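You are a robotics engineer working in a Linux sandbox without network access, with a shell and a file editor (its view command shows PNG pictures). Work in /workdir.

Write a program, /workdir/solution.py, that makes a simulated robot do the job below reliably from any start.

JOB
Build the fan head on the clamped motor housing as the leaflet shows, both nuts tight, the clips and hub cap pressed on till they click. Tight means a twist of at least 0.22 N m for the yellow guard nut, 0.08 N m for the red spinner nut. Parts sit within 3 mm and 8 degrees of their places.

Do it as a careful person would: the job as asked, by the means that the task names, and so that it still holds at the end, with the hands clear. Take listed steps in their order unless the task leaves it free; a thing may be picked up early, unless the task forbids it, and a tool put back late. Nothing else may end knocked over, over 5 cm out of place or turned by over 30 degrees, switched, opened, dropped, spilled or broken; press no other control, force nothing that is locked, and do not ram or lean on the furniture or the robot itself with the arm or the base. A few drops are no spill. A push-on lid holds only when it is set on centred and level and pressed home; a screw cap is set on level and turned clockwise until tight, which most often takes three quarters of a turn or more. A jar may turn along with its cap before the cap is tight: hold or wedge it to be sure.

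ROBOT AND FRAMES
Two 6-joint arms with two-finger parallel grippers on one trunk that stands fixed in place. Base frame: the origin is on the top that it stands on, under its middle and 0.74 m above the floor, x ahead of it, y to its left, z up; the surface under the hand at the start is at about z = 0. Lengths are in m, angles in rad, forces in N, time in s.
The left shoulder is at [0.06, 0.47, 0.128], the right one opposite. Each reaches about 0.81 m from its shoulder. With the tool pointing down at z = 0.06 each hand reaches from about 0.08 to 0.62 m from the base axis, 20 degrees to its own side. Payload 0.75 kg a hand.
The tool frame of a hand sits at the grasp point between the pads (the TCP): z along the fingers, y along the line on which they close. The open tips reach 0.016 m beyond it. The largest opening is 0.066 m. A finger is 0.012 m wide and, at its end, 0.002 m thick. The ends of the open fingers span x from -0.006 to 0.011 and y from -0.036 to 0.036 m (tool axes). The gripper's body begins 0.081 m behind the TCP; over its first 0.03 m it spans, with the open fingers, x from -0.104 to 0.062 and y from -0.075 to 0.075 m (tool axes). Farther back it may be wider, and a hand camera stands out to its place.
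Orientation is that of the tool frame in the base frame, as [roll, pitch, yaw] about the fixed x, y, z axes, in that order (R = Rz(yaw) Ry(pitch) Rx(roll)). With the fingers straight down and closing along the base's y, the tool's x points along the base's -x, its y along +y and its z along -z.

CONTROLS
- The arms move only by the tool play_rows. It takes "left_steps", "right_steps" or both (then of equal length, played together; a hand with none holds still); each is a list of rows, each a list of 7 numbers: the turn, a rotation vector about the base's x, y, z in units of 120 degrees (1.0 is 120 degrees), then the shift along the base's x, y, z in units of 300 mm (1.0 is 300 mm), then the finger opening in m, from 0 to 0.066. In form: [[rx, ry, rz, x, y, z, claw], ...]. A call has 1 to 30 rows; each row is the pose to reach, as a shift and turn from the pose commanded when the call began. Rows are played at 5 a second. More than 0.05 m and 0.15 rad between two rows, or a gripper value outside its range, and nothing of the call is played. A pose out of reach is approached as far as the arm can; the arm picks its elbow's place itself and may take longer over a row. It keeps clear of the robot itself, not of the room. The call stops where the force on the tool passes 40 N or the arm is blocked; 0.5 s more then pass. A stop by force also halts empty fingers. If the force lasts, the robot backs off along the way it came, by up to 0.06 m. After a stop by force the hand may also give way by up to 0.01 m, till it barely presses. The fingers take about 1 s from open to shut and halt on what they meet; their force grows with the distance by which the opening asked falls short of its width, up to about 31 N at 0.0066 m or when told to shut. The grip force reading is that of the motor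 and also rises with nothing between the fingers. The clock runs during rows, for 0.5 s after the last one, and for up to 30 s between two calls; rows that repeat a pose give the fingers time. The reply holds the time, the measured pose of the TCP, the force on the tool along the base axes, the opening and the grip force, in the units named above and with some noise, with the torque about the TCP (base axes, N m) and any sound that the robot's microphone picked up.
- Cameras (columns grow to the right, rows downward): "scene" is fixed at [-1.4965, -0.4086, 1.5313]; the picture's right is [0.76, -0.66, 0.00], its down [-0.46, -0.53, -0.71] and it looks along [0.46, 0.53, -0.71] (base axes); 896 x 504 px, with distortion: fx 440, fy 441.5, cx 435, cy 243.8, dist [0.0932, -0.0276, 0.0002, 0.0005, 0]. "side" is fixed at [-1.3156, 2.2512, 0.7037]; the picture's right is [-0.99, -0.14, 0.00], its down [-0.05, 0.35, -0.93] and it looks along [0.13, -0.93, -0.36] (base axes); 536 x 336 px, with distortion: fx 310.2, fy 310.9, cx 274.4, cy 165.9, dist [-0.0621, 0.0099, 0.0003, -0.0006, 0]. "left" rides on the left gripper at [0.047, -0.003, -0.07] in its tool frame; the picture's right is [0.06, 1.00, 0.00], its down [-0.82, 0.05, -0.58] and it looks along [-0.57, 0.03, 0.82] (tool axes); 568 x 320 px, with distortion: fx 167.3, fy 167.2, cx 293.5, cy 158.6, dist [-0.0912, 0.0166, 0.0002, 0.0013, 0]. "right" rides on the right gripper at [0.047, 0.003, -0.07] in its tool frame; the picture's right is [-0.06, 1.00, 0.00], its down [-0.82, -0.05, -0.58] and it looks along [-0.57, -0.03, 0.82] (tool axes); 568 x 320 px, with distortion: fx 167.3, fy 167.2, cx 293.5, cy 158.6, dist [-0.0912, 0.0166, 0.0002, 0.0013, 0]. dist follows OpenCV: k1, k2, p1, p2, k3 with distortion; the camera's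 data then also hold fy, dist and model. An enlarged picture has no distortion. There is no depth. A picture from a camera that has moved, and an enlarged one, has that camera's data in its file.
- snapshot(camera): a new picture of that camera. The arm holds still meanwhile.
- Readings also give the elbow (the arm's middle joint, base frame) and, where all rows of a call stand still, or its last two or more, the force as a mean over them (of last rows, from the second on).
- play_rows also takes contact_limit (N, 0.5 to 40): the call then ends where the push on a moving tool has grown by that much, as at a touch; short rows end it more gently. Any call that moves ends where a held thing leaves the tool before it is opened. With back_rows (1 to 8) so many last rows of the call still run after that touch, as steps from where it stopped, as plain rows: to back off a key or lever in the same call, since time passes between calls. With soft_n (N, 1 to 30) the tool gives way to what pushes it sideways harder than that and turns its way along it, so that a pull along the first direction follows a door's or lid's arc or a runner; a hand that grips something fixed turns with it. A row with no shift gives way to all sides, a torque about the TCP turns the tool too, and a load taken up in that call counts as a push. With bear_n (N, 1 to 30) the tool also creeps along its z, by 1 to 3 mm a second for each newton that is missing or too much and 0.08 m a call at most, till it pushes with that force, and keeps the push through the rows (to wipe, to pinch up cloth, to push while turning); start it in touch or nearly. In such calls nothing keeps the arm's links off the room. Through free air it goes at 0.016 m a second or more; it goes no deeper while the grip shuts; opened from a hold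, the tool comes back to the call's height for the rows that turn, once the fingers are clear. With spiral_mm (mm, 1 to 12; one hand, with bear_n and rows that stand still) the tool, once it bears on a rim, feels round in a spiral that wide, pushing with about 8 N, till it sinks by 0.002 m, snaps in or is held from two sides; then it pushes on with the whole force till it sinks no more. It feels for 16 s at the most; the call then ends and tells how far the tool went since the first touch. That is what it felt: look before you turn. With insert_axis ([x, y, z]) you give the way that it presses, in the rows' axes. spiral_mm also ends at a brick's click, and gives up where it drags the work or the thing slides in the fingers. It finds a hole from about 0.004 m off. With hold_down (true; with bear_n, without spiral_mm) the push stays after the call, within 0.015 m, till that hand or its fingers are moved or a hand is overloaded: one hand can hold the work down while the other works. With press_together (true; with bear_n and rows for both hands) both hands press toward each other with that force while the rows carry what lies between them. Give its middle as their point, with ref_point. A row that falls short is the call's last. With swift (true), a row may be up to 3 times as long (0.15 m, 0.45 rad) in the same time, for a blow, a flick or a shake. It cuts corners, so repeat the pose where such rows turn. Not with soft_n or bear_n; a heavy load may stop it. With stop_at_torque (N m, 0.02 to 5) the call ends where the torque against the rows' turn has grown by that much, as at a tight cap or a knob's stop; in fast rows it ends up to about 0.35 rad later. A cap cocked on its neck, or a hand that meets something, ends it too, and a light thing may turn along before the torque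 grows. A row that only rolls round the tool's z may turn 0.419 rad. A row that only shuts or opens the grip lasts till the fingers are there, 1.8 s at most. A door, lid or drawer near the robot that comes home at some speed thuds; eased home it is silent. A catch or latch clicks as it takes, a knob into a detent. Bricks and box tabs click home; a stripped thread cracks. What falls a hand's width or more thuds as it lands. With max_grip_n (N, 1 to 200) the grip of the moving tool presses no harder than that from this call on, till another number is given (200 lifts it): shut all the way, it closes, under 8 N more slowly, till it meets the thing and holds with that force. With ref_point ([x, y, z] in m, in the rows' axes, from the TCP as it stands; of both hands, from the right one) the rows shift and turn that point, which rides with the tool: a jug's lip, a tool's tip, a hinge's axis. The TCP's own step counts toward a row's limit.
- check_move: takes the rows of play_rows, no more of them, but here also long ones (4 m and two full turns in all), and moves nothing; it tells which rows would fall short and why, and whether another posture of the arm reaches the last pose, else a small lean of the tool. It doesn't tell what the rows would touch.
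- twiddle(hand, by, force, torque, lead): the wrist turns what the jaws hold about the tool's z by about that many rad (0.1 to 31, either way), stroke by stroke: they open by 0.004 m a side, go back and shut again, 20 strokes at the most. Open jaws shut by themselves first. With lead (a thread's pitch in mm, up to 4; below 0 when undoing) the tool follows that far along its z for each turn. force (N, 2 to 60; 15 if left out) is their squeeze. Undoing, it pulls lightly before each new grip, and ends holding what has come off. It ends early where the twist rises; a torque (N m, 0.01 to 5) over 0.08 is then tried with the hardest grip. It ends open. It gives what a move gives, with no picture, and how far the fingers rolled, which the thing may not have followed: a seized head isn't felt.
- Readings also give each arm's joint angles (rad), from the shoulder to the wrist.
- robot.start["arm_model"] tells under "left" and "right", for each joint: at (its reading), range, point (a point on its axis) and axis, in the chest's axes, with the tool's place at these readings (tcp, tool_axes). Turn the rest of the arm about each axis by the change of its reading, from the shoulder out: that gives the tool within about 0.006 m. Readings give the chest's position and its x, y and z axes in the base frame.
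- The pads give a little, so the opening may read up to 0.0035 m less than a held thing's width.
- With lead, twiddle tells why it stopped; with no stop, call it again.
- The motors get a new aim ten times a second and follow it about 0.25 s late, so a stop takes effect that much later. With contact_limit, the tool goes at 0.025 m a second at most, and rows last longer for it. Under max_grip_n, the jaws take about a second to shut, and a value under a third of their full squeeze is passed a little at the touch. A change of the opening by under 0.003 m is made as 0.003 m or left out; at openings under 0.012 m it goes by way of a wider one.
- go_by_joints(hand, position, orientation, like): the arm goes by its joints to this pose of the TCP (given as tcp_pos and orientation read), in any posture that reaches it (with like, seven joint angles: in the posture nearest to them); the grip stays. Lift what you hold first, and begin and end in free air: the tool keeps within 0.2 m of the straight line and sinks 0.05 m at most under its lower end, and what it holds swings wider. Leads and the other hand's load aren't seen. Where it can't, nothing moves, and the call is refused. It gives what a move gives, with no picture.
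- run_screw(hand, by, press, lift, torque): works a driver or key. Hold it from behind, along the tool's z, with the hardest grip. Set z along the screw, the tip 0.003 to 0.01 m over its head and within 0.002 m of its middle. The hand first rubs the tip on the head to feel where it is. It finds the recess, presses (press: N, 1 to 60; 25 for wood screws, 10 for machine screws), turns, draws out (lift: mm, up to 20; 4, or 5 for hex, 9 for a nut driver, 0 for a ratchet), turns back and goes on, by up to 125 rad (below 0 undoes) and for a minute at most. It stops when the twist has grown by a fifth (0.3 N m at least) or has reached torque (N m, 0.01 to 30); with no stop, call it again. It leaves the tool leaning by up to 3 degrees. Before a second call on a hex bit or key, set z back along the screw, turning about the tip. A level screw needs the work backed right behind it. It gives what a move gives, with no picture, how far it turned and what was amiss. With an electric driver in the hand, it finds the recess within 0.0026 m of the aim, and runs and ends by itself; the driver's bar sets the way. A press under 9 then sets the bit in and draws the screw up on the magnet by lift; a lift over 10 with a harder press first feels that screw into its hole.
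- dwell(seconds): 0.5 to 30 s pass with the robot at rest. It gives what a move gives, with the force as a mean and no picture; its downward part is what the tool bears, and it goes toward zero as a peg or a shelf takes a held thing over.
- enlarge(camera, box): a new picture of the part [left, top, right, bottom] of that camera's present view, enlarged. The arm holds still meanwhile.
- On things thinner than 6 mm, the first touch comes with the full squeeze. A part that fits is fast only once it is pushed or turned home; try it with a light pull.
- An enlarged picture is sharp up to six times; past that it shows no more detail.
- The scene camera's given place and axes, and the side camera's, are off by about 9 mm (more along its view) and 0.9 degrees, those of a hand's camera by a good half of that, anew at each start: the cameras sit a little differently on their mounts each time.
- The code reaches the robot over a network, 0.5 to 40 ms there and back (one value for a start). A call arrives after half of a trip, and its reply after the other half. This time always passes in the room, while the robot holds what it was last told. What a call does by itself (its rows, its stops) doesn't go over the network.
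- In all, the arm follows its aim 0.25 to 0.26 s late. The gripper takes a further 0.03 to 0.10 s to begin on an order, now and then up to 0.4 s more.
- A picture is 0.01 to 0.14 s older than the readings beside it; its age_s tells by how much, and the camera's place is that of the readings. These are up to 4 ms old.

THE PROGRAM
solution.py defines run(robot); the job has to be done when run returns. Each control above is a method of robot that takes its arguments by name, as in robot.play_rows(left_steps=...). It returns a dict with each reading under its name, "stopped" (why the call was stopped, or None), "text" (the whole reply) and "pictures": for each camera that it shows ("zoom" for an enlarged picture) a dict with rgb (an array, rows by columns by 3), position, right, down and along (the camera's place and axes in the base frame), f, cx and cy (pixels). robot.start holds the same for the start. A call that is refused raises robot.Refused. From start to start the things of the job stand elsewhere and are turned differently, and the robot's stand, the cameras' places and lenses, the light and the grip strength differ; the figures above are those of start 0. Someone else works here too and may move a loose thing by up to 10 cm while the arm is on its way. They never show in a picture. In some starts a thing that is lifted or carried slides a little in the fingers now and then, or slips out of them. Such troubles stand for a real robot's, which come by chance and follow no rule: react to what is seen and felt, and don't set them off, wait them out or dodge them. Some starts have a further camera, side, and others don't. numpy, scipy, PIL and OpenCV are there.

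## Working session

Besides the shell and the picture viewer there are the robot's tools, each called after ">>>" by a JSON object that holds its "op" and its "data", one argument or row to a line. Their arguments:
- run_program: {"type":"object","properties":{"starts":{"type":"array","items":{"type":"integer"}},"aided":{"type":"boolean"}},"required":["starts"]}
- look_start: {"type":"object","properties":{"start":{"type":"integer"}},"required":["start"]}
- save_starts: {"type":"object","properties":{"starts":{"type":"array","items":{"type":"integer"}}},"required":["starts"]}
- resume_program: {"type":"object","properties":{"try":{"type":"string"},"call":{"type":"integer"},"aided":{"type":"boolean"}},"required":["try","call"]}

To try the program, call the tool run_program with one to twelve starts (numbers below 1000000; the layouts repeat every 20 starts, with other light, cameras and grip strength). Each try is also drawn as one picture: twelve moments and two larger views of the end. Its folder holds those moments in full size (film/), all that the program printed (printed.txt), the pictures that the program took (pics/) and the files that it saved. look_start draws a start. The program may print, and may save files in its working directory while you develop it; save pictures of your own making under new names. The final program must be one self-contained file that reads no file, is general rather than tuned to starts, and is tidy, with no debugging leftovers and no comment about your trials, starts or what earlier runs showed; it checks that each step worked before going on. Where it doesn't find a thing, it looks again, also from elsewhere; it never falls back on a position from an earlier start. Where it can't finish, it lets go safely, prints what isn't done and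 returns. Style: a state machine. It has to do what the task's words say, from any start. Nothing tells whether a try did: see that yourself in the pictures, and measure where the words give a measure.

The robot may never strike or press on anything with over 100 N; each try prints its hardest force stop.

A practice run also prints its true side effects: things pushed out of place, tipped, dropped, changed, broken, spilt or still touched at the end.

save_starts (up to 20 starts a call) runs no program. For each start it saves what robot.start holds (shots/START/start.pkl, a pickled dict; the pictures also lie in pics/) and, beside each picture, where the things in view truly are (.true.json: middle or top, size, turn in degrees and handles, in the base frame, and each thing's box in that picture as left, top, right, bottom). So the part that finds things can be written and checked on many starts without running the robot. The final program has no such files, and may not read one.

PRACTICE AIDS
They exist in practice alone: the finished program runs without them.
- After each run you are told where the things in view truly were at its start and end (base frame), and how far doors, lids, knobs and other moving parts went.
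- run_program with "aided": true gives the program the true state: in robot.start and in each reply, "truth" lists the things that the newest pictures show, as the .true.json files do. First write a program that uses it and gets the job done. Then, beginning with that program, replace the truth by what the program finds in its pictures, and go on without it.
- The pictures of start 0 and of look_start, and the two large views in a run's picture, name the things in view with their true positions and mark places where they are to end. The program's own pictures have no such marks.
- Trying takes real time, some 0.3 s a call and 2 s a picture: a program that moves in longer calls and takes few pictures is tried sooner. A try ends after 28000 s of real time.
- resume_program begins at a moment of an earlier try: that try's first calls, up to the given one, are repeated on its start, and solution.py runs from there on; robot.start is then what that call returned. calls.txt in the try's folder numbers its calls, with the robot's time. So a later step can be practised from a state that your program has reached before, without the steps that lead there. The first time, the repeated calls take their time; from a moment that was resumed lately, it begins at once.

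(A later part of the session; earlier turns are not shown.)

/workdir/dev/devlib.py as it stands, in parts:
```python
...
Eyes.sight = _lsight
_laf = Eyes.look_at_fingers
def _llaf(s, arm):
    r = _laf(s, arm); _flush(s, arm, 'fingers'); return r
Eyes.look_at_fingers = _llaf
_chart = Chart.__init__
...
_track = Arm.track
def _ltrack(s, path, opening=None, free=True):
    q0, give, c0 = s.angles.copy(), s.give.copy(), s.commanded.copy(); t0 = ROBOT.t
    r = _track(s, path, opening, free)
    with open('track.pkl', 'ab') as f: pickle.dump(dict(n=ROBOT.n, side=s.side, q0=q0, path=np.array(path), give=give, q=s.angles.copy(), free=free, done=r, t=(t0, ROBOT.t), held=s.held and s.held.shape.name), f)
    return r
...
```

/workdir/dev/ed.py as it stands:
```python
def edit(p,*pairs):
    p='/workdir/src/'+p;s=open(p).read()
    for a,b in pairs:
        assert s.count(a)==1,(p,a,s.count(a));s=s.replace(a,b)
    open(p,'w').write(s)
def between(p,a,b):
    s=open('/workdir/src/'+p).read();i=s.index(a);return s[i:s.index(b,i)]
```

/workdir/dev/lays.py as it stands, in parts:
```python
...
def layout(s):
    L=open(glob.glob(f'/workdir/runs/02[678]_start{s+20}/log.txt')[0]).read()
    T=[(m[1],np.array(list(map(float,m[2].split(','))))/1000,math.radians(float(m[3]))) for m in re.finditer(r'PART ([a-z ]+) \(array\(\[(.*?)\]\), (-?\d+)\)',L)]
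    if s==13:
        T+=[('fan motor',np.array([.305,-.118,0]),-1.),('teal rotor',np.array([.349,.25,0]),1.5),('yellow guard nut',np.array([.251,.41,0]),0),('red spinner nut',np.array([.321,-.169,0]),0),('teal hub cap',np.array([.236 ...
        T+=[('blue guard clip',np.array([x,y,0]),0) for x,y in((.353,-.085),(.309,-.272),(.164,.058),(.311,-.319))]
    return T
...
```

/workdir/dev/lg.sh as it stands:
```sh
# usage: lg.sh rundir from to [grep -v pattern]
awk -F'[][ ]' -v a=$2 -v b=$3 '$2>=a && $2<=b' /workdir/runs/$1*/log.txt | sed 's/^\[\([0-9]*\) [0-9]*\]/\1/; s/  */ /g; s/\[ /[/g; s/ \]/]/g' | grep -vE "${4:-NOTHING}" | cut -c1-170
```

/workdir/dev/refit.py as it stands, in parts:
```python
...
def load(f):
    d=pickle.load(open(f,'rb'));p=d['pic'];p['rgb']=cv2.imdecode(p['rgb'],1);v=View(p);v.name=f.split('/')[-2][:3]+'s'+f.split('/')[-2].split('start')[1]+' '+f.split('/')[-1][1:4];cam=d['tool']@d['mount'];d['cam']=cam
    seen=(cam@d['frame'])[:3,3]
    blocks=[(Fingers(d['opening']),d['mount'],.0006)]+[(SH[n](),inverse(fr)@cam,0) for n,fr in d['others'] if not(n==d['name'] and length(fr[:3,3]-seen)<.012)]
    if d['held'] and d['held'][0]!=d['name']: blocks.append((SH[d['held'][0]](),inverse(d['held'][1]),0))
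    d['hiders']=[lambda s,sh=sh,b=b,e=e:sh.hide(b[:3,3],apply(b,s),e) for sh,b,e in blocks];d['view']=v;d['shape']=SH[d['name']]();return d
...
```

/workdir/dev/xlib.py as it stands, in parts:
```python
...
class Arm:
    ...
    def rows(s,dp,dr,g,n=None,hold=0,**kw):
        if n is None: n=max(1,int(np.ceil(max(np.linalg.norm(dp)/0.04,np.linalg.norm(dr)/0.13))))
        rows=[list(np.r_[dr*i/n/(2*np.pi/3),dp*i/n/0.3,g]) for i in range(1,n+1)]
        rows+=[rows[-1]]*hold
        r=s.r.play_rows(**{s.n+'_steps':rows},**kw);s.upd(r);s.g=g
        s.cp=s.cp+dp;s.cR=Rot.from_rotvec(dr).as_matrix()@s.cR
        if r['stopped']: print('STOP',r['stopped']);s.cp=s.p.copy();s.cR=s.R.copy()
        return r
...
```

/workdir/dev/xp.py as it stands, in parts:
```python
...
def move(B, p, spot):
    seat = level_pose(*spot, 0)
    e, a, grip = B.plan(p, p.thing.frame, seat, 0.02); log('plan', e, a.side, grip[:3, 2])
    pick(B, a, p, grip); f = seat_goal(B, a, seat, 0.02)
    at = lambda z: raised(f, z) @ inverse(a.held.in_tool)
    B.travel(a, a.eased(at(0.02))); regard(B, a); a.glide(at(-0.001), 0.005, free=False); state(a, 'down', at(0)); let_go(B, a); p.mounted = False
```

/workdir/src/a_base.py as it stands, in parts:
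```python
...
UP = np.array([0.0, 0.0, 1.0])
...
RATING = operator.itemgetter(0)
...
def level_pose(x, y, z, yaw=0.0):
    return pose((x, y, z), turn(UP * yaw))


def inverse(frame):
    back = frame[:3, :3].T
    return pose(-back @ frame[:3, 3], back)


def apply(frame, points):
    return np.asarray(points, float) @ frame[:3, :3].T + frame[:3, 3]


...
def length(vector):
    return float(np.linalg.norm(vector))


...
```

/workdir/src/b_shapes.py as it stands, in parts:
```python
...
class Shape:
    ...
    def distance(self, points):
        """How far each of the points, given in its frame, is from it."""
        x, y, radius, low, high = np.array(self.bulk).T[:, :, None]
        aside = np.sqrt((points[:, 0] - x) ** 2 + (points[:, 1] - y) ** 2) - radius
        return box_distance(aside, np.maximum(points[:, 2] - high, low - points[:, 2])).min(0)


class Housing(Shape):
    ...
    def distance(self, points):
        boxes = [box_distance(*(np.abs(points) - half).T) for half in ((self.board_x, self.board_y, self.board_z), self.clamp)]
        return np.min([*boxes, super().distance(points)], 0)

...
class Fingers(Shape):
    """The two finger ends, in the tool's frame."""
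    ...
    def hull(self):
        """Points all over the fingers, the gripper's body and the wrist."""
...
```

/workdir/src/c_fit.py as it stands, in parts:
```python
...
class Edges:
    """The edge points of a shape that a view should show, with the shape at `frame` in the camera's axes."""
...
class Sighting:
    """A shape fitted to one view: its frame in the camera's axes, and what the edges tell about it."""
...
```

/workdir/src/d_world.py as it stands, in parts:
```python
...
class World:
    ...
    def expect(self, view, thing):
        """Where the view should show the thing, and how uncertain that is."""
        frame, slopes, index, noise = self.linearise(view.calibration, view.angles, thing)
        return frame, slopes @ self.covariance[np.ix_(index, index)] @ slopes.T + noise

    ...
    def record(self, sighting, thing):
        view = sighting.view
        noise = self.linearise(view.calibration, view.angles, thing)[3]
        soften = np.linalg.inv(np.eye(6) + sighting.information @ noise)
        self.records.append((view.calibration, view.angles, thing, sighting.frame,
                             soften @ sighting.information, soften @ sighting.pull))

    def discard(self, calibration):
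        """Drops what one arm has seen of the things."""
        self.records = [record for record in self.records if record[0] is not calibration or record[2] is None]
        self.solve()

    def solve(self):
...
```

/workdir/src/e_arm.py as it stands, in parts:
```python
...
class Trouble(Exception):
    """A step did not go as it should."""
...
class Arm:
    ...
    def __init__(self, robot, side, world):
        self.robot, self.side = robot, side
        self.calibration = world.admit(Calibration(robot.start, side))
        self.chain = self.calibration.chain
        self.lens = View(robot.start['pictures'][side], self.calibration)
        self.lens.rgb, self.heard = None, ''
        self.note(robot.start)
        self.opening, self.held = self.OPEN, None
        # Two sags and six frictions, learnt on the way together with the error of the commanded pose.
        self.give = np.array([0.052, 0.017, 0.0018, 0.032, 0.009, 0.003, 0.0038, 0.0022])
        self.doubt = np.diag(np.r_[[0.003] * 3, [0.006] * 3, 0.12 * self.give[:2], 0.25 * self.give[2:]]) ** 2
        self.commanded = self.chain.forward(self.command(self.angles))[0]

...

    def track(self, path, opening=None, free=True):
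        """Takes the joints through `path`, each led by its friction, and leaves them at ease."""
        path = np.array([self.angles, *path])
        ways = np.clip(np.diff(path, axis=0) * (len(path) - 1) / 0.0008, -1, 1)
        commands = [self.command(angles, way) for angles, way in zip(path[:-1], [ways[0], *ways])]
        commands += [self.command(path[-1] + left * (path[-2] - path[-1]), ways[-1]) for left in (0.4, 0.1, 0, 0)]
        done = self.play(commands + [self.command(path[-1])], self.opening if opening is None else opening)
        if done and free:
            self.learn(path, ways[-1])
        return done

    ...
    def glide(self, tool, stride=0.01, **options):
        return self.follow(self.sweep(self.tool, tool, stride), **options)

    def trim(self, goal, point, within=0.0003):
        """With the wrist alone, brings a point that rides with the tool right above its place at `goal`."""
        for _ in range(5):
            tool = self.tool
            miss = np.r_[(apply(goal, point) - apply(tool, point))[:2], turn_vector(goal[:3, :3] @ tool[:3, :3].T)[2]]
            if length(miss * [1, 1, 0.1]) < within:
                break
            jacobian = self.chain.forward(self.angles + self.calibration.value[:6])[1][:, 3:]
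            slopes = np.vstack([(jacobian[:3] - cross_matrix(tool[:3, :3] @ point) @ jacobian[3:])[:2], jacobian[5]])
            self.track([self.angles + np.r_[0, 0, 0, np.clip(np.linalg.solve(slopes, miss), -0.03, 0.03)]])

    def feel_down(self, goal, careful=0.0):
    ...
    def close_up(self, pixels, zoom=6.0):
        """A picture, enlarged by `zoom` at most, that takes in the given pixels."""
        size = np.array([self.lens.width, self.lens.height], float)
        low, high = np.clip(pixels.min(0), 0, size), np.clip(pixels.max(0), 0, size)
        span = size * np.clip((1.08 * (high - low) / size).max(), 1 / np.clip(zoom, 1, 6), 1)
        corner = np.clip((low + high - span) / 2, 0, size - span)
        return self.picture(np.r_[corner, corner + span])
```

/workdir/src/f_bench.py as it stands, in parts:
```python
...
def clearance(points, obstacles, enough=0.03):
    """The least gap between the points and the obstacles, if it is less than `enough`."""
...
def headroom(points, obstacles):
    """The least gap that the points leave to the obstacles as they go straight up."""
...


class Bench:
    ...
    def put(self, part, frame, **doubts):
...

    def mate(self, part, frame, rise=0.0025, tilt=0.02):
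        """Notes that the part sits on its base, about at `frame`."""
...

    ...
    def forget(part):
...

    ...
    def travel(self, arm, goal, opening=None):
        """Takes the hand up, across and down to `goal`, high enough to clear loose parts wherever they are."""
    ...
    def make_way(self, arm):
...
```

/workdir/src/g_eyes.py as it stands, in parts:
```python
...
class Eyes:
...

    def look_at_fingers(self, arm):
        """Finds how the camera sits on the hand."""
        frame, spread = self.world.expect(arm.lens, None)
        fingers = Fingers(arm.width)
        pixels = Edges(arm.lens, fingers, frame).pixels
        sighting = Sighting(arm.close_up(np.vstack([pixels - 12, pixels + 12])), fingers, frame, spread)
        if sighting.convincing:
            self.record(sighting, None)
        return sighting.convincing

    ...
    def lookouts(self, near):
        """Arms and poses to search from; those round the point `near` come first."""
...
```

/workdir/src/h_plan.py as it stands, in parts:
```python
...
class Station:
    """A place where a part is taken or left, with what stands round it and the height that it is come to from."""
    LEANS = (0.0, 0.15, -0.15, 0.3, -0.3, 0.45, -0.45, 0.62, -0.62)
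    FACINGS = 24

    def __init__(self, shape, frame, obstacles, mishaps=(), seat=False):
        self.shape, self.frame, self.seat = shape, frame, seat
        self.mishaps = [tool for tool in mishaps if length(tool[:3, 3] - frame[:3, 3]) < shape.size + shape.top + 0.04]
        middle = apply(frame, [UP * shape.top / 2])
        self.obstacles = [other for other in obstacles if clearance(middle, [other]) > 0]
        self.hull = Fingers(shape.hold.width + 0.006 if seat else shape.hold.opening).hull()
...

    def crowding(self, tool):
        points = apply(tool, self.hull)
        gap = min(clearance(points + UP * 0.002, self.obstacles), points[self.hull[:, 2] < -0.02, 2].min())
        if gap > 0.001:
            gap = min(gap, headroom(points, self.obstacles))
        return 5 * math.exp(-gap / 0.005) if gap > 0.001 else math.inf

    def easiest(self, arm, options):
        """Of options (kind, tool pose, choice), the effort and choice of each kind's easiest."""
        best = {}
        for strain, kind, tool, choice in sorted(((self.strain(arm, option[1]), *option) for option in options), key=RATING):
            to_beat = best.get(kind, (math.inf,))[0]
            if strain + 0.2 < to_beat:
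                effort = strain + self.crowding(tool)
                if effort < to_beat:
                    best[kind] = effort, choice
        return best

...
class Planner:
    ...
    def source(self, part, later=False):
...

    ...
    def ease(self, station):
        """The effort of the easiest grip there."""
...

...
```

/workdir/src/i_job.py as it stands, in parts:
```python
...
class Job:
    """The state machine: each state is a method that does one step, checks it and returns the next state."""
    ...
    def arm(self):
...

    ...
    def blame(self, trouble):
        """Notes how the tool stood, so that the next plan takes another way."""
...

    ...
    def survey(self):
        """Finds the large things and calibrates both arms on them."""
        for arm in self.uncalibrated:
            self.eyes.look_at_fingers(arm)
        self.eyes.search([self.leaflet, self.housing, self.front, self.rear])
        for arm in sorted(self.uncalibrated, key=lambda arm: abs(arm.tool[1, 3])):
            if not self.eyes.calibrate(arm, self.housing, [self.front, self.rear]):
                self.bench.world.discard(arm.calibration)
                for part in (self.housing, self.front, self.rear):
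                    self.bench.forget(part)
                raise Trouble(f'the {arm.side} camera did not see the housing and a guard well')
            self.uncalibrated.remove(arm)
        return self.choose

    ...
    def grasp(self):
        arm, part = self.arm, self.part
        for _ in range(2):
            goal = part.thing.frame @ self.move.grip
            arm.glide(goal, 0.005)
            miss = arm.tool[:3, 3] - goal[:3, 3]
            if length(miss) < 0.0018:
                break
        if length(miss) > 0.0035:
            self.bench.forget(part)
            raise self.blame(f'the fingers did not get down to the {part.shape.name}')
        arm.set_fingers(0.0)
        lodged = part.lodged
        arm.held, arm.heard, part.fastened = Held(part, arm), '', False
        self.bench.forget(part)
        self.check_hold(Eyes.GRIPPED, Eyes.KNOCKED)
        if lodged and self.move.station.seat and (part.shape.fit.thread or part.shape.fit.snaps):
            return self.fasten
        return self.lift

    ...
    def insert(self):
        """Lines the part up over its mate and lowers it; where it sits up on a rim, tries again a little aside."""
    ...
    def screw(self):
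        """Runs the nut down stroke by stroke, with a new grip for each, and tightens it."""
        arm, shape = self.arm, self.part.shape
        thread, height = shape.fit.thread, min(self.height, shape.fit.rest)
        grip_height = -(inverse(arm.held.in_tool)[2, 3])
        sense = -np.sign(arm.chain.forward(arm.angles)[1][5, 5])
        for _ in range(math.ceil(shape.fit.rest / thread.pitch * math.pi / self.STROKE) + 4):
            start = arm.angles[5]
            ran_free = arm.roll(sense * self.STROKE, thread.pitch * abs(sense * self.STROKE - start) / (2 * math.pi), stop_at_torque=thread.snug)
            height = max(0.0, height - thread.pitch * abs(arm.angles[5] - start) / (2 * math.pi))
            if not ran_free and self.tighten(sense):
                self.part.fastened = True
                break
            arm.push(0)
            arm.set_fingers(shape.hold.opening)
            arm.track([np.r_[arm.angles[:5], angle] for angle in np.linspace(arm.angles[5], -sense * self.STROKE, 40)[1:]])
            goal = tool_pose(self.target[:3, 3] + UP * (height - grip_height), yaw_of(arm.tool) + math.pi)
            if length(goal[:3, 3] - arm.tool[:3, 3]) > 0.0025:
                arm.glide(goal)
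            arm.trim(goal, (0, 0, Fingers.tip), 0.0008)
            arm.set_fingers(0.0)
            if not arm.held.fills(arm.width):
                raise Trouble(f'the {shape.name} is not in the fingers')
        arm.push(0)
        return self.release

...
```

```bash
cd /workdir; sh dev/lg.sh 040_start72 134 196 'spot|STATE|regard'; sh dev/lg.sh 040_start72 252 292 'spot|STATE|regard'
```

```text
135 held [-1.2 0.2 20.9] [2.9 1.7 -1000.]
136 glide h 14.7 miss [-0.1 0.5 -2.2] [-0. 1.7 2.7] F [-0.5 0.8 -0.7] w 51.7
138 look grey rear guard 0.88 n 85/232 moved [0.5 -0.6 0.2 -2.1 -2.3 -3.1]
139 trim h 14.7 miss [0. 0.2 -0.2] [-0.2 2. -2.2] F [0.8 -0.9 0.]
140 glide h 9.5 miss [0.4 -0. 0.3] [-1.9 -5.1 -2.] F [0.1 0.6 -3.6] w 51.5
141 glide h 7.5 miss [0.7 -0.1 2.5] [-1.9 -5.1 0.] F [6.1 -10.3 3.4] w 51.5
142 roll True h 6.6 q -2.59 T 0.06 F [0.6 1.5 -3.7] w 51.5
143 push 0 h 6.6 F [2.2 -3.5 3.9] at [315.6 -20.4 101.5] w 51.5
144 fingers 65.9
147 glide h 4.7 miss [0.4 -1.5 -1.9] [-0.1 1. 0.] F [6.3 -12. 3.] w 65.9
150 trim h -2.6 miss [0.5 0.2 -9.2] [2.2 -6.9 2.2] F [2.1 -5.2 1.]
151 fingers 51.9
153 REPLY play_rows stopped in row 6 (left hand): the torque grew by the amount asked; the commanded pose is now the measured one None []
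153 roll False h -4.6 q -0.65 T -0.11 F [0.2 -1.6 -0.5] w 51.9
154 wind q -0.647 T 0.09
155 wind q -0.669 T 0.06
156 wind q -0.689 T 0.1
157 wind q -0.707 T 0.11
158 wind q -0.719 T 0.17
159 wind q -0.732 T 0.25
160 wind q -0.750 T 0.31
161 wind q -0.764 T 0.43
162 wind q -0.787 T 0.4
163 wind q -0.803 T 0.38
164 wind q -0.822 T 0.54
165 push 0 h -4.9 F [0.4 -1.5 -0.2] at [313.8 -20.1 90.] w 51.9
166 fingers 60.8
167 glide miss [-0.8 1. -4.6] [4.7 6.2 -8.5] F [7.4 -14.7 2.7] w 60.8
168 look yellow guard nut 0.94 n 77/106 moved [0.9 0.6 4.7 5.7 4.8 0.]
168 TROUBLE verify the yellow guard nut is not home
169 push 0 F [-3. 5. -2.] at [312.6 -19.1 105.3] w 60.8
170 fingers 65.7
171 glide miss [0.8 -1.2 -3.9] [4.9 6.1 0.3] F [7.4 -13.5 3.8] w 65.7
171 MOVE yellow guard nut right effort 0.0 from [313.4 -18. 78.9] to seat lean 0.00 
174 look yellow guard nut 0.83 n 69/103 moved [0. 0. 0.4 -4.5 -3.1 -0.]
175 glide miss [-2.2 0.5 -0.9] [-2.1 3.8 -4.4] F [5.1 11.3 2.4] w 65.9
176 look yellow guard nut 0.86 n 70/104 moved [-0.5 -0. 0.6 -2.1 -1.9 0.1]
177 glide miss [-1. -0.6 -1.4] [2.6 4.4 1.6] F [-1.7 -1.9 -2.4] w 65.9
178 glide miss [-0.2 0.3 -0.2] [-1.3 -0.7 1.7] F [4.9 9.7 1.9] w 65.9
179 fingers 51.3
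180 held [-0.1 0.1 19.9] [-2.3 1.9 -1000.]
181 roll True h 4.9 q 2.59 T 0.09 F [0.7 2.4 4.7] w 51.1
182 push 0 h 4.8 F [6.2 11.1 7.6] at [313. -17.4 98.7] w 51.1
183 fingers 65.9
186 trim h 3.0 miss [-0.1 0.4 -1.7] [-2.9 9.3 -2.] F [-2.5 -3.4 -2.6]
187 fingers 50.9
189 roll True h 0.5 q 2.59 T 0.06 F [-3.1 -4.7 -0.2] w 50.9
190 push 0 h 0.3 F [6. 11.1 7.2] at [313.1 -17.7 94.2] w 50.9
191 fingers 65.9
195 trim h -0.6 miss [-0. 0.5 -3.2] [-8.9 13.3 -4.] F [2.3 2.7 -0.6]
196 fingers 51.5
252 held [0.7 0.3 20.9] [-4.7 -4. -1000.]
253 glide h 18.8 miss [0.2 0.5 4.3] [-0. -5.1 -0.1] F [3.1 -6.6 2.7] w 23.9
255 look teal rotor 0.90 n 75/133 moved [0.3 0.7 0.1 0.9 0.4 -2.4]
257 trim h 16.1 miss [-0.2 0.1 -2.8] [0.9 -2.9 1.9] F [-3.1 8.9 -4.5]
258 glide h 11.6 miss [0.2 -0. 1.] [-5.1 -1.1 1.9] F [-4.6 10.3 -5.4] w 23.9
259 glide h 9.1 miss [-0.3 -1.1 3.] [-0.1 -5. -2.9] F [7.2 -13.2 5.3] w 23.9
260 glide h 6.9 miss [0.3 -0.3 2.9] [-1. -5. 1.3] F [2.4 -4.2 0.9] w 23.9
261 roll True h 6.1 q -2.59 T 0.0 F [-6.3 14.2 -6.] w 23.9
262 push 0 h 8.7 F [4. -8.2 3.9] at [313.3 -20.4 145.8] w 23.9
263 fingers 35.9
266 glide h 6.3 miss [-1.3 -0.6 -0.] [0.2 1.1 0.6] F [4.5 -8.7 0.4] w 35.9
267 trim h 6.4 miss [0.6 -0. 0.1] [8.3 -1.6 0.4] F [-4.1 6.1 -4.4]
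268 fingers 23.6
270 roll True h 11.1 q -2.59 T 0.04 F [-8.1 16.8 0.5] w 23.6
271 push 0 h 11.8 F [-3.2 7.6 -0.2] at [312.9 -19.9 149.] w 23.6
272 fingers 36.5
275 glide h 13.9 miss [-1. -0.6 8.6] [2.9 10.2 0.4] F [-8.6 15.6 -5.4] w 36.5
276 trim h 14.3 miss [-0.1 0.5 9.] [7. 5.4 0.3] F [-2. 7.2 -3.7]
277 fingers 0.0
277 TROUBLE screw the red spinner nut is not in the fingers
278 push 0 F [-7.6 15.9 -5.5] at [312.3 -20.7 154.8] w 0.0
279 fingers 35.9
280 glide miss [-0.1 -1.4 -6.6] [-3.6 -10.2 1.3] F [-2.2 2.7 -4.4] w 35.9
281 look red spinner nut 0.74 n 25/34 moved [0.7 0.1 2.5 -29.1 96.2 -0.5]
281 MOVE red spinner nut right effort 2.9 from [313.3 -19.3 124.2] to seat lean 0.00 
284 look red spinner nut 0.88 n 42/48 moved [-1. 0.4 -2.6 40.3 -64.6 -0.3]
285 glide miss [1.1 -0.1 -2.6] [-0.7 1.4 1.7] F [4.7 5.5 0.7] w 36.1
286 look red spinner nut 0.92 n 45/49 moved [-0.1 -0.2 0.3 6.1 0.5 0.1]
287 glide miss [-0.7 -1.2 -0.9] [0.8 1.8 2.4] F [-1.2 -2. -3.6] w 36.1
288 fingers 23.6
289 held [-0.9 0.1 18.5] [-0.2 -1. -1000.]
290 roll True h 4.9 q 2.59 T 0.0 F [-1.2 -1.5 0.1] w 23.6
291 push 0 h 4.7 F [3.4 5. 2.1] at [314.2 -16.6 139.4] w 23.6
292 fingers 36.7
```

```bash
cd /workdir; cat > dev/tr.py <<'E'
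import sys,pickle,numpy as np
np.set_printoptions(precision=1,suppress=True,linewidth=200)
import glob
d=glob.glob('/workdir/runs/'+sys.argv[1]+'*')[0];a,b=map(int,sys.argv[2:4])
f=open(d+'/track.pkl','rb')
while 1:
    try:r=pickle.load(f)
    except EOFError:break
    if a<=r['n']<=b: print(r['n'],r['side'][0],len(r['path']),'F' if r['free'] else '-','want',(r['path'][-1]-r['q0'])*1e3,'err',(r['q']-r['path'][-1])*1e3,'give',r['give'][:5]*1e3)
E
python3 dev/tr.py 040_start72 130 150;python3 dev/tr.py 040_start72 250 281; python3 dev/tr.py 040_start75 240 262; python3 dev/tr.py 040_start71 225 233
```

```text
132 l 2 F want [  0.3 -48.4 -25.6   0.5  74.   -0.5] err [-1.2  4.8 -3.4  1.7  2.8 -1.6] give [51.9 19.4  1.9 29.1  7.8]
134 l 18 F want [  586.1   770.9 -1643.3    -4.3   861.2  -188. ] err [ -1.9   8.7 -35.9  -0.2  19.6  -4.5] give [51.9 19.3  1.9 29.4  7.9]
136 l 6 F want [   1.4  -31.5  248.2   -0.3 -198.9    5.9] err [-0.2 -0.7  8.8 -0.4 -6.4 -2.8] give [48.3 19.8  1.8 30.5  7.2]
139 l 1 F want [ 0.   0.   0.   0.7 -2.1  2.8] err [ 0.1  1.7 -3.5 -0.7  3.8  2.3] give [49.5 19.5  1.8 30.4  6.9]
140 l 2 - want [ -0.1  -1.5  21.    0.6 -21.4  -2.1] err [-0.3 -4.6  7.5 -0.9 -8.2  1.7] give [49.5 19.5  1.8 30.4  6.9]
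141 l 2 - want [ 0.3  5.1  5.6  0.9 -5.3 -1.7] err [-0.7 -3.7 -1.6 -0.9 -0.1 -0.8] give [49.5 19.5  1.8 30.4  6.9]
146 l 39 F want [   0.    0.    0.    0.    0. 5195.] err [ 0.3 -1.1 -1.5  2.4  0.5 -3.1] give [49.5 19.5  1.8 30.4  6.9]
147 l 1 F want [ 1.3  6.2 -8.3 -1.2 27.1  1.2] err [ 0.4  7.6 -7.6  0.6 -0.8  0.4] give [49.4 19.5  1.8 30.4  6.9]
148 l 1 F want [ 0.   0.   0.  -1.7  7.1  0. ] err [ 0.5 -0.8 15.1 -1.1 -6.7  0.5] give [49.4 19.4  1.8 30.4  7. ]
149 l 1 F want [ 0.   0.   0.  -0.3 -8.8  0.3] err [ 0.5  0.4 10.3 -0.3 -6.9  0.2] give [49.2 19.4  1.8 30.4  7. ]
150 l 1 F want [ 0.   0.   0.  -1.1 -4.   0.4] err [-0.4  0.3 -0.8 -1.3  0.7 -2.7] give [49.1 19.3  1.8 30.4  7. ]
251 l 23 F want [  378.3   -71.4  -269.6     7.    333.9 -1455.2] err [ -2.9  -3.4  26.8  -1.1 -15.9  -2.8] give [52.4 18.9  1.7 33.1  6.6]
253 l 1 F want [  2.7   3.9   9.3   1.2 -11.    2.8] err [-0.7 -4.8 -5.9 -0.3  5.5 -0.6] give [51.8 19.4  1.6 32.6  7. ]
256 l 1 F want [ 0.   0.   0.   2.2 -1.7 -0.8] err [ 0.7  0.5  1.8 -2.2 -3.6 -1.5] give [51.8 19.5  1.6 32.7  7.3]
257 l 1 F want [0.  0.  0.  0.3 2.3 1.8] err [-0.1  0.3  6.1  0.8 -3.7 -1.8] give [51.7 19.5  1.6 32.7  7.3]
258 l 2 - want [  0.1  -0.3  19.1  -0.8 -15.9   1.9] err [ 1.6  0.8 -5.  -5.3  3.3 -1.1] give [51.7 19.5  1.6 32.7  7.3]
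259 l 2 - want [ -1.7  -5.3  28.2   5.3 -22.1   1.1] err [  1.6   1.6 -13.   -0.4   6.5   4.3] give [51.7 19.5  1.6 32.7  7.3]
260 l 2 - want [ -1.6  -3.6  23.7   0.4 -15.2  -4.3] err [ 0.3 -1.4 -7.1 -1.3  3.6 -1.2] give [51.7 19.5  1.6 32.7  7.3]
265 l 39 F want [   0.     0.     0.     0.     0.  5193.7] err [  2.8  -2.2 -26.4  -2.6  15.8  -0.8] give [51.7 19.5  1.6 32.7  7.3]
266 l 2 F want [ -2.9  -8.   52.8   0.7 -28.   -2.5] err [ 2.6 -1.8  3.4  0.3 -2.7  2.1] give [52.1 19.6  1.6 32.7  7.3]
267 l 1 F want [ 0.   0.   0.  -7.  -0.1 -0.4] err [-0.4 -0.2  0.  -1.5 -1.4 -0.9] give [52.  19.5  1.6 32.7  7.3]
274 l 39 F want [   0.     0.     0.     0.     0.  5191.5] err [  3.5  -3.3 -11.7   0.1   7.6   2.1] give [52.  19.6  1.6 32.7  7.3]
275 l 2 F want [ -7.1 -12.8  64.2   7.5 -45.8  -5.3] err [  1.4  -5.6 -18.5   2.4  13.8   1.1] give [52.1 19.6  1.6 32.7  7.3]
276 l 1 F want [ 0.   0.   0.  -5.6  1.  -0.5] err [-0.1 -1.5  1.4 -0.4  1.3 -0.4] give [51.4 19.6  1.7 32.4  7.4]
280 l 5 F want [  0.8 -57.9 -27.1  -0.5   5.   -0.2] err [ 1.9 13.  -1.8 -2.  -0.5  0.5] give [51.4 19.6  1.7 32.4  7.4]
240 l 18 F want [ 1328.5  1079.4 -1022.2    -8.5   -53.8   281.6] err [-0.1  1.5 -2.7 -1.9  2.9  1.4] give [54.3 16.8  1.6 30.4  8.2]
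242 l 3 F want [ -0.5  17.8  64.4   2.3 -84.1  -1.8] err [ 1.1  0.1  1.9  0.8 -3.7  4.2] give [54.4 16.8  1.6 30.4  8.2]
244 l 4 F want [ -1.5  16.2  26.8  -0.2 -41.6  -4.6] err [-0.2 -1.1 -4.5  0.4  4.2  2.2] give [54.5 16.7  1.6 30.4  8.2]
245 l 1 F want [ 0.2  1.1  4.4 -0.4 -4.2 -2.2] err [-0.2 -1.2 13.7  0.2 -4.8 -6. ] give [54.3 16.8  1.6 30.4  8.2]
248 l 4 F want [  0.4 -38.5 -64.9   0.1 103.3  -0.1] err [-0.3  7.5 -8.7 -0.1  2.1  1.3] give [54.3 16.8  1.6 30.4  8.2]
250 l 28 F want [-1330.2 -1083.2   988.5     4.1    84.8  -282. ] err [-0.3 -5.5  6.   2.9 -2.7 -4.3] give [54.5 16.6  1.6 30.6  8.2]
251 r 11 F want [1308.   384.  -434.3   -3.3   48.   238.5] err [-5.4 -3.1  4.8 -0.9 -1.2 -5. ] give [52.8 16.9  1.9 30.2  7.4]
254 r 15 F want [-1300.1  -381.5   431.3     3.2   -50.3  -232.3] err [ 4.8 -3.1  3.3 -0.3  0.1  1.1] give [52.3 17.2  2.  30.1  7.4]
255 l 21 F want [ 1331.6  1080.6 -1018.8    -7.7   -55.4 -1019.5] err [-3.4 -1.  -0.7 -2.  -0.2  0.1] give [54.5 16.7  1.6 30.6  8.3]
257 l 4 F want [  1.7  22.6  59.9   1.3 -80.   -1.1] err [-1.4  0.9 -0.8  2.1  4.1  1.3] give [54.2 16.8  1.6 30.6  8.2]
259 l 4 F want [  0.8  16.7  27.3  -1.8 -48.2  -1.8] err [  0.1   5.9 -19.5  -2.4  16.2  -4. ] give [54.4 16.9  1.6 30.6  8.2]
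260 l 1 F want [ -0.1  -5.8  19.3   2.4 -16.1   4. ] err [ -1.5   1.3  10.2   0.9 -11.6   0.1] give [54.2 17.   1.6 30.6  8.3]
225 l 11 F want [-357.4  358.7 -224.8  429.5 -303.3 -773.2] err [ 0.3 -3.2  9.1  3.  -0.1 -0.8] give [55.7 17.   1.9 34.1  8.1]
227 l 3 F want [  0.3  29.9  37.4  18.6 -66.1 -36.7] err [-0.4  4.  -3.7 -1.   0.4 -1. ] give [56.4 17.   1.9 34.   8. ]
229 l 4 F want [  0.7  16.4  24.1  14.7 -36.8 -21.4] err [-1.1 -5.2  4.3  0.5 -1.9 -3.9] give [56.4 17.   1.9 34.   8. ]
230 l 1 F want [ 1.1  5.1 -4.2 -0.5  1.9  3.9] err [-0.6 -3.1 -5.  -1.6  0.8  1.9] give [56.2 17.   1.9 34.   8. ]
233 l 4 F want [ -0.2 -37.7 -62.1 -32.3  90.   53.8] err [-0.8  0.6  4.3  5.8 -4.3 -7.4] give [56.1 16.8  1.9 34.3  7.7]
```

```bash
cd /workdir; cat dev/sim.py; cat dev/simall.sh; cat dev/ed.py; grep -c "not where it was" runs/03[2-6]*/log.txt runs/040*/log.txt | grep -v ':0' | tr '\n' ' '
```

```text
"""ideal offline run of the state machine: geometry only"""
import sys,glob,pickle,time,math;sys.path.insert(0,'/workdir/dev')
for _f in sorted(glob.glob('/workdir/src/*.py')): exec(compile(open(_f).read(),_f,'exec'),globals())
from lays import layout
class R: pass
def simulate(s,seed=None,verbose=False):
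    robot=R();robot.Refused=KeyError;robot.start=pickle.load(open(f'/workdir/shots/{s}/start.pkl','rb'));J=Job(robot);B=J.bench
    T=layout(s);rng=np.random.default_rng(seed);true={};out=[];low=[1,None]
    for p in B.parts:
        i=[k for k,t in enumerate(T) if t[0]==p.shape.name][0];_,pos,yaw=T.pop(i);true[p]=level_pose(pos[0],pos[1],0,yaw)
    def free(p,f):
        ring=np.array([heading(a)*p.shape.size*r+UP*.005 for a in np.arange(0,6.28,.3) for r in(0,.5,1)])
        return clearance(apply(f,ring),[Obstacle(Stand(),np.eye(4))]+[Obstacle(q.shape,true[q]) for q in true if q is not p])>.01
    for p in J.parts:
        dup=p.shape.name.endswith('clip') and not free(p,true[p])
        if dup or (seed is not None and rng.random()<.3):
            for k in range(200):
                f=level_pose(*(true[p][:2,3]+rng.uniform(-.07,.07,2)),0,rng.uniform(-3,3))
                if free(p,f): true[p]=f;break
    state=['']
    def track(a,path,opening=None,free=True):
        if opening is not None and not a.held: a.width=opening
        for q in path:
            lim=a.chain.limits
            if (q<lim[:,0]+.02).any() or (q>lim[:,1]-.02).any(): out.append('LIMIT%s:%s'%(np.flatnonzero((q<lim[:,0]+.02)|(q>lim[:,1]-.02)),state[0]));break
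        if sys._getframe(2).f_code.co_name=='travel' or state[0] in('lift','approach'):
            obs=[Obstacle(Stand(),np.eye(4))]+[Obstacle(p.shape,p.thing.frame if p.thing else true[p]) for p in B.parts if not(J.move and J.move.part is p and state[0]!='choose')]
            for q in path[1:]:
                g=clearance(apply(a.calibration.tool(q),B.hull(a)),obs)
                if g<low[0]: low[:]=g,(state[0],J.move and J.move.part.shape.name.split()[-1])
        a.angles=path[-1];a.lens.angles=a.angles;return True
    def fingers(a,o): a.opening=o;a.width=o or J.part.shape.hold.width
    def search(e,parts):
        miss=[p for p in parts if p.thing is None]
        if miss:
            for arm,tool in list(e.lookouts(miss[0].last_seen))[:8 if seed is None else 1]:
                B.make_way(arm);B.travel(arm,tool,opening=arm.OPEN)
                for p in miss:
                    if p.thing is None: B.put(p,true[p])
    def regard(e,a,*c):
        if state[0]=='lift' and a.held.shape.hold.out:
            h=a.held;sg=np.sign(h.in_tool[1,3]);h.in_camera=inverse(a.calibration.mount)@pose((0,0,.012))@pose(rotation=turn([sg*.22,0,0]))@pose((0,0,-.012))@h.in_tool
        return True
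    def done(j): j.part.fastened=True;j.arm.glide(j.aim(0));return j.release
    Arm.track=track;Arm.set_fingers=fingers;Arm.push=lambda a,f,l=0:True;Eyes.look=lambda e,a,p:True;Eyes.look_at_fingers=lambda e,a:True;Eyes.search=search;Eyes.regard=regard;Job.fasten=done
    st=J.survey;t=time.process_time();slow=0
    while st:
        state[0]=st.__name__;t1=time.process_time()
        try:
            st=st()
            if state[0]=='choose' and J.move and st in(J.approach,J.measure):
                m=J.move;n=m.part.shape.name.split();out.append('%s%s%s%.0f%s'%(n[-1][:3],n[0][0] if n[-1] in('nut','guard') else '',m.arm.side[0].upper(),m.effort,'' if m.station.seat else '>(%.0f,%.0f)'%tuple(m.station.frame[:2,3]*100)))
            if state[0]=='release': true[J.part]=J.part.thing.frame
        except Trouble as e:
            out.append('TROUBLE[%s: %s]'%(state[0],e))
            if verbose: raise
            J.attempts+=1
            if J.attempts>2: break
            st=J.recover
        slow=max(slow,time.process_time()-t1)
    print(s,' '.join(out),'| gap %.0f'%(low[0]*1e3),low[1],'cpu %.0f/%.0f'%(time.process_time()-t,slow),flush=True)
    return J
if __name__=='__main__':
    import io,contextlib
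    seed=int(sys.argv[2]) if len(sys.argv)>2 else None
    for s in eval(sys.argv[1]): simulate(s,seed and seed*100+s)
cd /workdir; (python3 dev/sim.py "range(0,20,2)" $1 > dev/o1.txt 2>&1 & python3 dev/sim.py "range(1,20,2)" $1 > dev/o2.txt 2>&1; wait); cat dev/o1.txt dev/o2.txt | grep -v "is built" | sort -n | cut -c1-420
def edit(p,*pairs):
    p='/workdir/src/'+p;s=open(p).read()
    for a,b in pairs:
        assert s.count(a)==1,(p,a,s.count(a));s=s.replace(a,b)
    open(p,'w').write(s)
def between(p,a,b):
    s=open('/workdir/src/'+p).read();i=s.index(a);return s[i:s.index(b,i)]
runs/034_start48/log.txt:1 runs/035_start48/log.txt:2 runs/036_start63/log.txt:2 runs/036_start64/log.txt:1 runs/036_start66/log.txt:1 runs/036_start68/log.txt:1 runs/040_start70/log.txt:1 runs/040_start76/log.txt:1 runs/040_start79/log.txt:1 
```

```bash
cd /workdir; cat > /tmp/e1.py <<'E'
import sys;sys.path.insert(0,'/workdir/dev')
from ed import *
edit('g_eyes.py',(between('g_eyes.py','    def look_at_fingers','    def regard'),'''    def sight_fingers(self, arm):
        frame, spread = self.world.expect(arm.lens, None)
        fingers = Fingers(arm.width)
        pixels = Edges(arm.lens, fingers, frame).pixels
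        return Sighting(arm.close_up(np.vstack([pixels - 12, pixels + 12])), fingers, frame, spread)

    def look_at_fingers(self, arm):
        """Finds how the camera sits on the hand; where the fingers do not stand out clearly, tries from elsewhere."""
        sightings = [self.sight_fingers(arm)]
        for tool in [tool for other, tool in self.lookouts(None) if other is arm][1:5]:
            if sightings[-1].share > 0.96:
                break
            self.bench.make_way(arm)
            self.bench.travel(arm, tool, arm.OPEN)
            sightings.append(self.sight_fingers(arm))
        best = max(sightings, key=lambda sighting: sighting.share)
        if not best.certain:
            raise Trouble(f'the {arm.side} camera does not see the fingers')
        self.record(best, None)

'''))
edit('d_world.py',('''        """Drops what one arm has seen of the things."""
        self.records = [record for record in self.records if record[0] is not calibration or record[2] is None]''','''        """Drops all that one arm has seen."""
        self.records = [record for record in self.records if record[0] is not calibration]'''))
edit('e_arm.py',('''    def track(self, path, opening=None, free=True):
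        """Takes the joints through `path`, each led by its friction, and leaves them at ease."""
        path = np.array([self.angles, *path])
''','''    def track(self, path, opening=None, free=True, start=None):
        """Takes the joints through `path`, each led by its friction, and leaves them at ease."""
        path = np.array([self.angles if start is None else start, *path])
        self.aimed = path[-1]
'''),('''        self.opening, self.held = self.OPEN, None
''','''        self.aimed, self.opening, self.held = self.angles, self.OPEN, None
'''),('''            self.track([self.angles + np.r_[0, 0, 0, np.clip(np.linalg.solve(slopes, miss), -0.03, 0.03)]])
''','''            start = np.r_[self.aimed[:3], self.angles[3:]]
            self.track([start + np.r_[0, 0, 0, np.clip(np.linalg.solve(slopes, miss), -0.03, 0.03)]], start=start)

    def settle(self, goal, point, within):
        """Brings the tool to `goal` with the whole arm and then with the wrist; tells whether it is close to it."""
        for leeway in (0.0018, 0.0022, 0.0028, 0.0035):
            if length(goal[:3, 3] - self.tool[:3, 3]) > leeway:
                self.glide(goal, 0.005)
            if abs(goal[2, 3] - self.tool[2, 3]) < leeway:
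                self.trim(goal, point, within)
                if abs(goal[2, 3] - self.tool[2, 3]) < leeway + 0.0005:
                    return True
        return False
'''))
edit('i_job.py',(between('i_job.py','        for _ in range(2):\n            goal = part.thing.frame @ self.move.grip','            self.bench.forget(part)\n            raise self.blame(f\'the fingers did'),'''        if not arm.settle(part.thing.frame @ self.move.grip, (0, 0, Fingers.tip), 0.0015):
'''),('''            if length(goal[:3, 3] - arm.tool[:3, 3]) > 0.0025:
                arm.glide(goal)
            arm.trim(goal, (0, 0, Fingers.tip), 0.0008)
''','''            arm.settle(goal, (0, 0, Fingers.tip), 0.0008)
'''))
E
python3 /tmp/e1.py; sed -i 's/def _ltrack(s, path, opening=None, free=True):/def _ltrack(s, path, opening=None, free=True, start=None):/; s/r = _track(s, path, opening, free)/r = _track(s, path, opening, free, start)/; s/_laf = Eyes.look_at_fingers/_laf = Eyes.sight_fingers/; s/Eyes.look_at_fingers = _llaf/Eyes.sight_fingers = _llaf/' dev/devlib.py; sed -i 's/def track(a,path,opening=None,free=True):/def track(a,path,opening=None,free=True,start=None):/; s/a.angles=path\[-1\];a.lens/a.aimed=a.angles=path[-1];a.lens/' dev/sim.py
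cat > dev/cover.py <<'E'
"""which places round the built fan a part can be fetched from"""
import sys,glob,pickle,time,math;sys.path.insert(0,'/workdir/dev')
for _f in sorted(glob.glob('/workdir/src/*.py')): exec(compile(open(_f).read(),_f,'exec'),globals())
from lays import layout
class R: pass
def setup(s,idx):
    robot=R();robot.Refused=KeyError;robot.start=pickle.load(open(f'/workdir/shots/{s}/start.pkl','rb'));J=Job(robot);B=J.bench
    T=layout(s)
    for p in (J.leaflet,J.housing):
        _,pos,yaw=[t for t in T if t[0]==p.shape.name][0];B.put(p,level_pose(pos[0],pos[1],0,yaw))
    part=J.parts[idx]
    for p in J.parts:
        if p.step<part.step: B.mate(p,p.seat);p.mounted=True
    return J,part
if __name__=='__main__':
  idx=int(sys.argv[2])
  for s in eval(sys.argv[1]):
    J,part=setup(s,idx);c=J.housing.thing.position;rows=[];t=time.process_time();bad=tot=0
    for x in np.arange(.165,-.166,-.015):
        row=''
        for y in np.arange(.165,-.166,-.015):
            f=level_pose(c[0]+x,c[1]+y,0)
            if J.housing.shape.distance(apply(inverse(J.housing.thing.frame),f[None,:3,3]+UP*.005))[0]<part.shape.size+.004: row+='#';continue
            if math.hypot(x,y)>.17: row+=' ';continue
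            J.bench.put(part,f);e=J.planner.ease(J.planner.source(part));row+='X' if e==math.inf else '.' if e<4 else str(min(9,int(e)));bad+=e==math.inf;tot+=1
        rows.append(row)
    print(s,c[:2].round(2),'bad',bad,'of',tot,'cpu %.0f'%(time.process_time()-t))
    if len(sys.argv)>3: print('\n'.join(rows))
E
python3 -c "
import sys;sys.path.insert(0,'dev')
from lays import layout
for s in range(20): print(s,[[round(float(v),2) for v in (*t[1][:2],t[2])] for t in layout(s) if t[0]=='motor housing'],end=' ')
"; python3 dev/cover.py "[10]" 6 v
```

```text
0 [[0.26, -0.02, 0.0]] 1 [[0.31, -0.01, 0.0]] 2 [[0.37, -0.02, 3.12]] 3 [[0.31, 0.03, 0.0]] 4 [[0.32, 0.03, 0.0]] 5 [[0.26, 0.03, 0.0]] 6 [[0.3, 0.04, 0.02]] 7 [[0.31, -0.02, 0.0]] 8 [[0.36, -0.02, 0.0]] 9 [[0.26, -0.02, 0.0]] 10 [[0.3, 0.03, 0.0]] 11 [[0.35, -0.02, 0.0]] 12 [[0.31, -0.02, 0.0]] 13 [[0.17, -0.02, -0.02]] 14 [[0.37, -0.02, 0.0]] 15 [[0.31, 0.03, 0.0]] 16 [[0.26, -0.02, -0.02]] 17 [[0.21, -0.07, 0.0]] 18 [[0.31, 0.03, 0.0]] 19 [[0.32, 0.03, -0.02]] 10 [0.3  0.03] bad 70 of 306 cpu 33
         .4X54         
      ....XXX54..      
     .....XXX4....     
   .......4XXX......   
   ......5XXXXX4....   
  ....6XXXXXXXXXX....  
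 ....55XXXXXXXXX55.... 
 ....X###########X.... 
 ....X###########X.... 
.....X###########X.....
....5X###########X5....
....4X###########X4....
....5X###########X5....
.....X###########X.....
 ....X###########X.... 
 ....X###########X.... 
 ....55XXXXXXXXX55.... 
  ....5XXXXXXXXX5....  
   .......545.......   
   .................   
     .............     
      ...........      
         .....         
```

```bash
cd /workdir; cp -r src /tmp/src_bak1; cat > /tmp/e2.py <<'E'
import sys;sys.path.insert(0,'/workdir/dev')
from ed import *
edit('h_plan.py',('0.62, -0.62)','0.62, -0.62, 0.72, -0.72, -0.82)'),
(between('h_plan.py','    def crowding','    def easiest'),'''    def access(self, tool):
        """The gap left on the way to this pose, and for how far that way has to run along the fingers, under something."""
        points = apply(tool, self.hull)
        gap = min(clearance(points + UP * 0.002, self.obstacles), points[self.hull[:, 2] < -0.02, 2].min())
        options = [(min(gap, 0.001), 0.0)]
        for depth in (0.0,) if self.seat or tool[2, 2] < -0.95 else (0.0, 0.02, 0.04, 0.06, 0.08):
            if gap <= max(options)[0]:
                break
            drawn = points - tool[:3, 2] * depth
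            gap = min(gap, clearance(drawn, self.obstacles)) if depth else gap
            options.append((min(gap, headroom(drawn, self.obstacles), 0.006 if depth else 1.0), depth))
        return max(options, key=RATING)

    def crowding(self, tool):
        gap = self.access(tool)[0]
        return 5 * math.exp(-gap / 0.005) if gap > 0.001 else math.inf

'''))
E
python3 /tmp/e2.py; python3 - <<'E'
import pickle,numpy as np
print(np.array(pickle.load(open('/workdir/shots/0/start.pkl','rb'))['arm_model']['left']['range']).round(2).tolist())
E
python3 dev/cover.py "[10]" 6 v & python3 dev/cover.py "[11]" 6 v > /tmp/o; wait; cat /tmp/o
```

```text
[[-3.05, 3.05], [-1.82, 1.22], [0.0, 0.0], [0.03, 3.11], [-3.05, 3.05], [-1.83, 2.2], [-3.05, 3.05]]
10 [0.3  0.03] bad 19 of 306 cpu 43
         .4X54         
      ....5X654..      
     .....XXX4....     
   .......4XX6......   
   ......44XX54.....   
  .......4X7XX4......  
 ......456XXXX76...... 
 .....###########..... 
 .....###########..... 
......###########......
.....4###########4.....
.....4###########4.....
.....4###########4.....
......###########......
 .....###########..... 
 .....###########..... 
 ......456XXX654...... 
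  ........444........  
   .................   
   .................   
     .............     
      ...........      
         .....         
11 [ 0.35 -0.02] bad 27 of 306 cpu 40
         45X54         
      ..456X654..      
     ...47XXX54...     
   .....57XXX64.....   
   .....4XXXX64.....   
  .....45XXXXX4......  
 ......XXXXXXX76...... 
 .....###########..... 
 .....###########..... 
......###########......
.....4###########4.....
.....4###########4.....
.....4###########4.....
......###########......
 .....###########..... 
 .....###########..... 
 ......456XXX654...... 
  ........444........  
   .................   
   .................   
     .............     
      ...........      
         .....         
```

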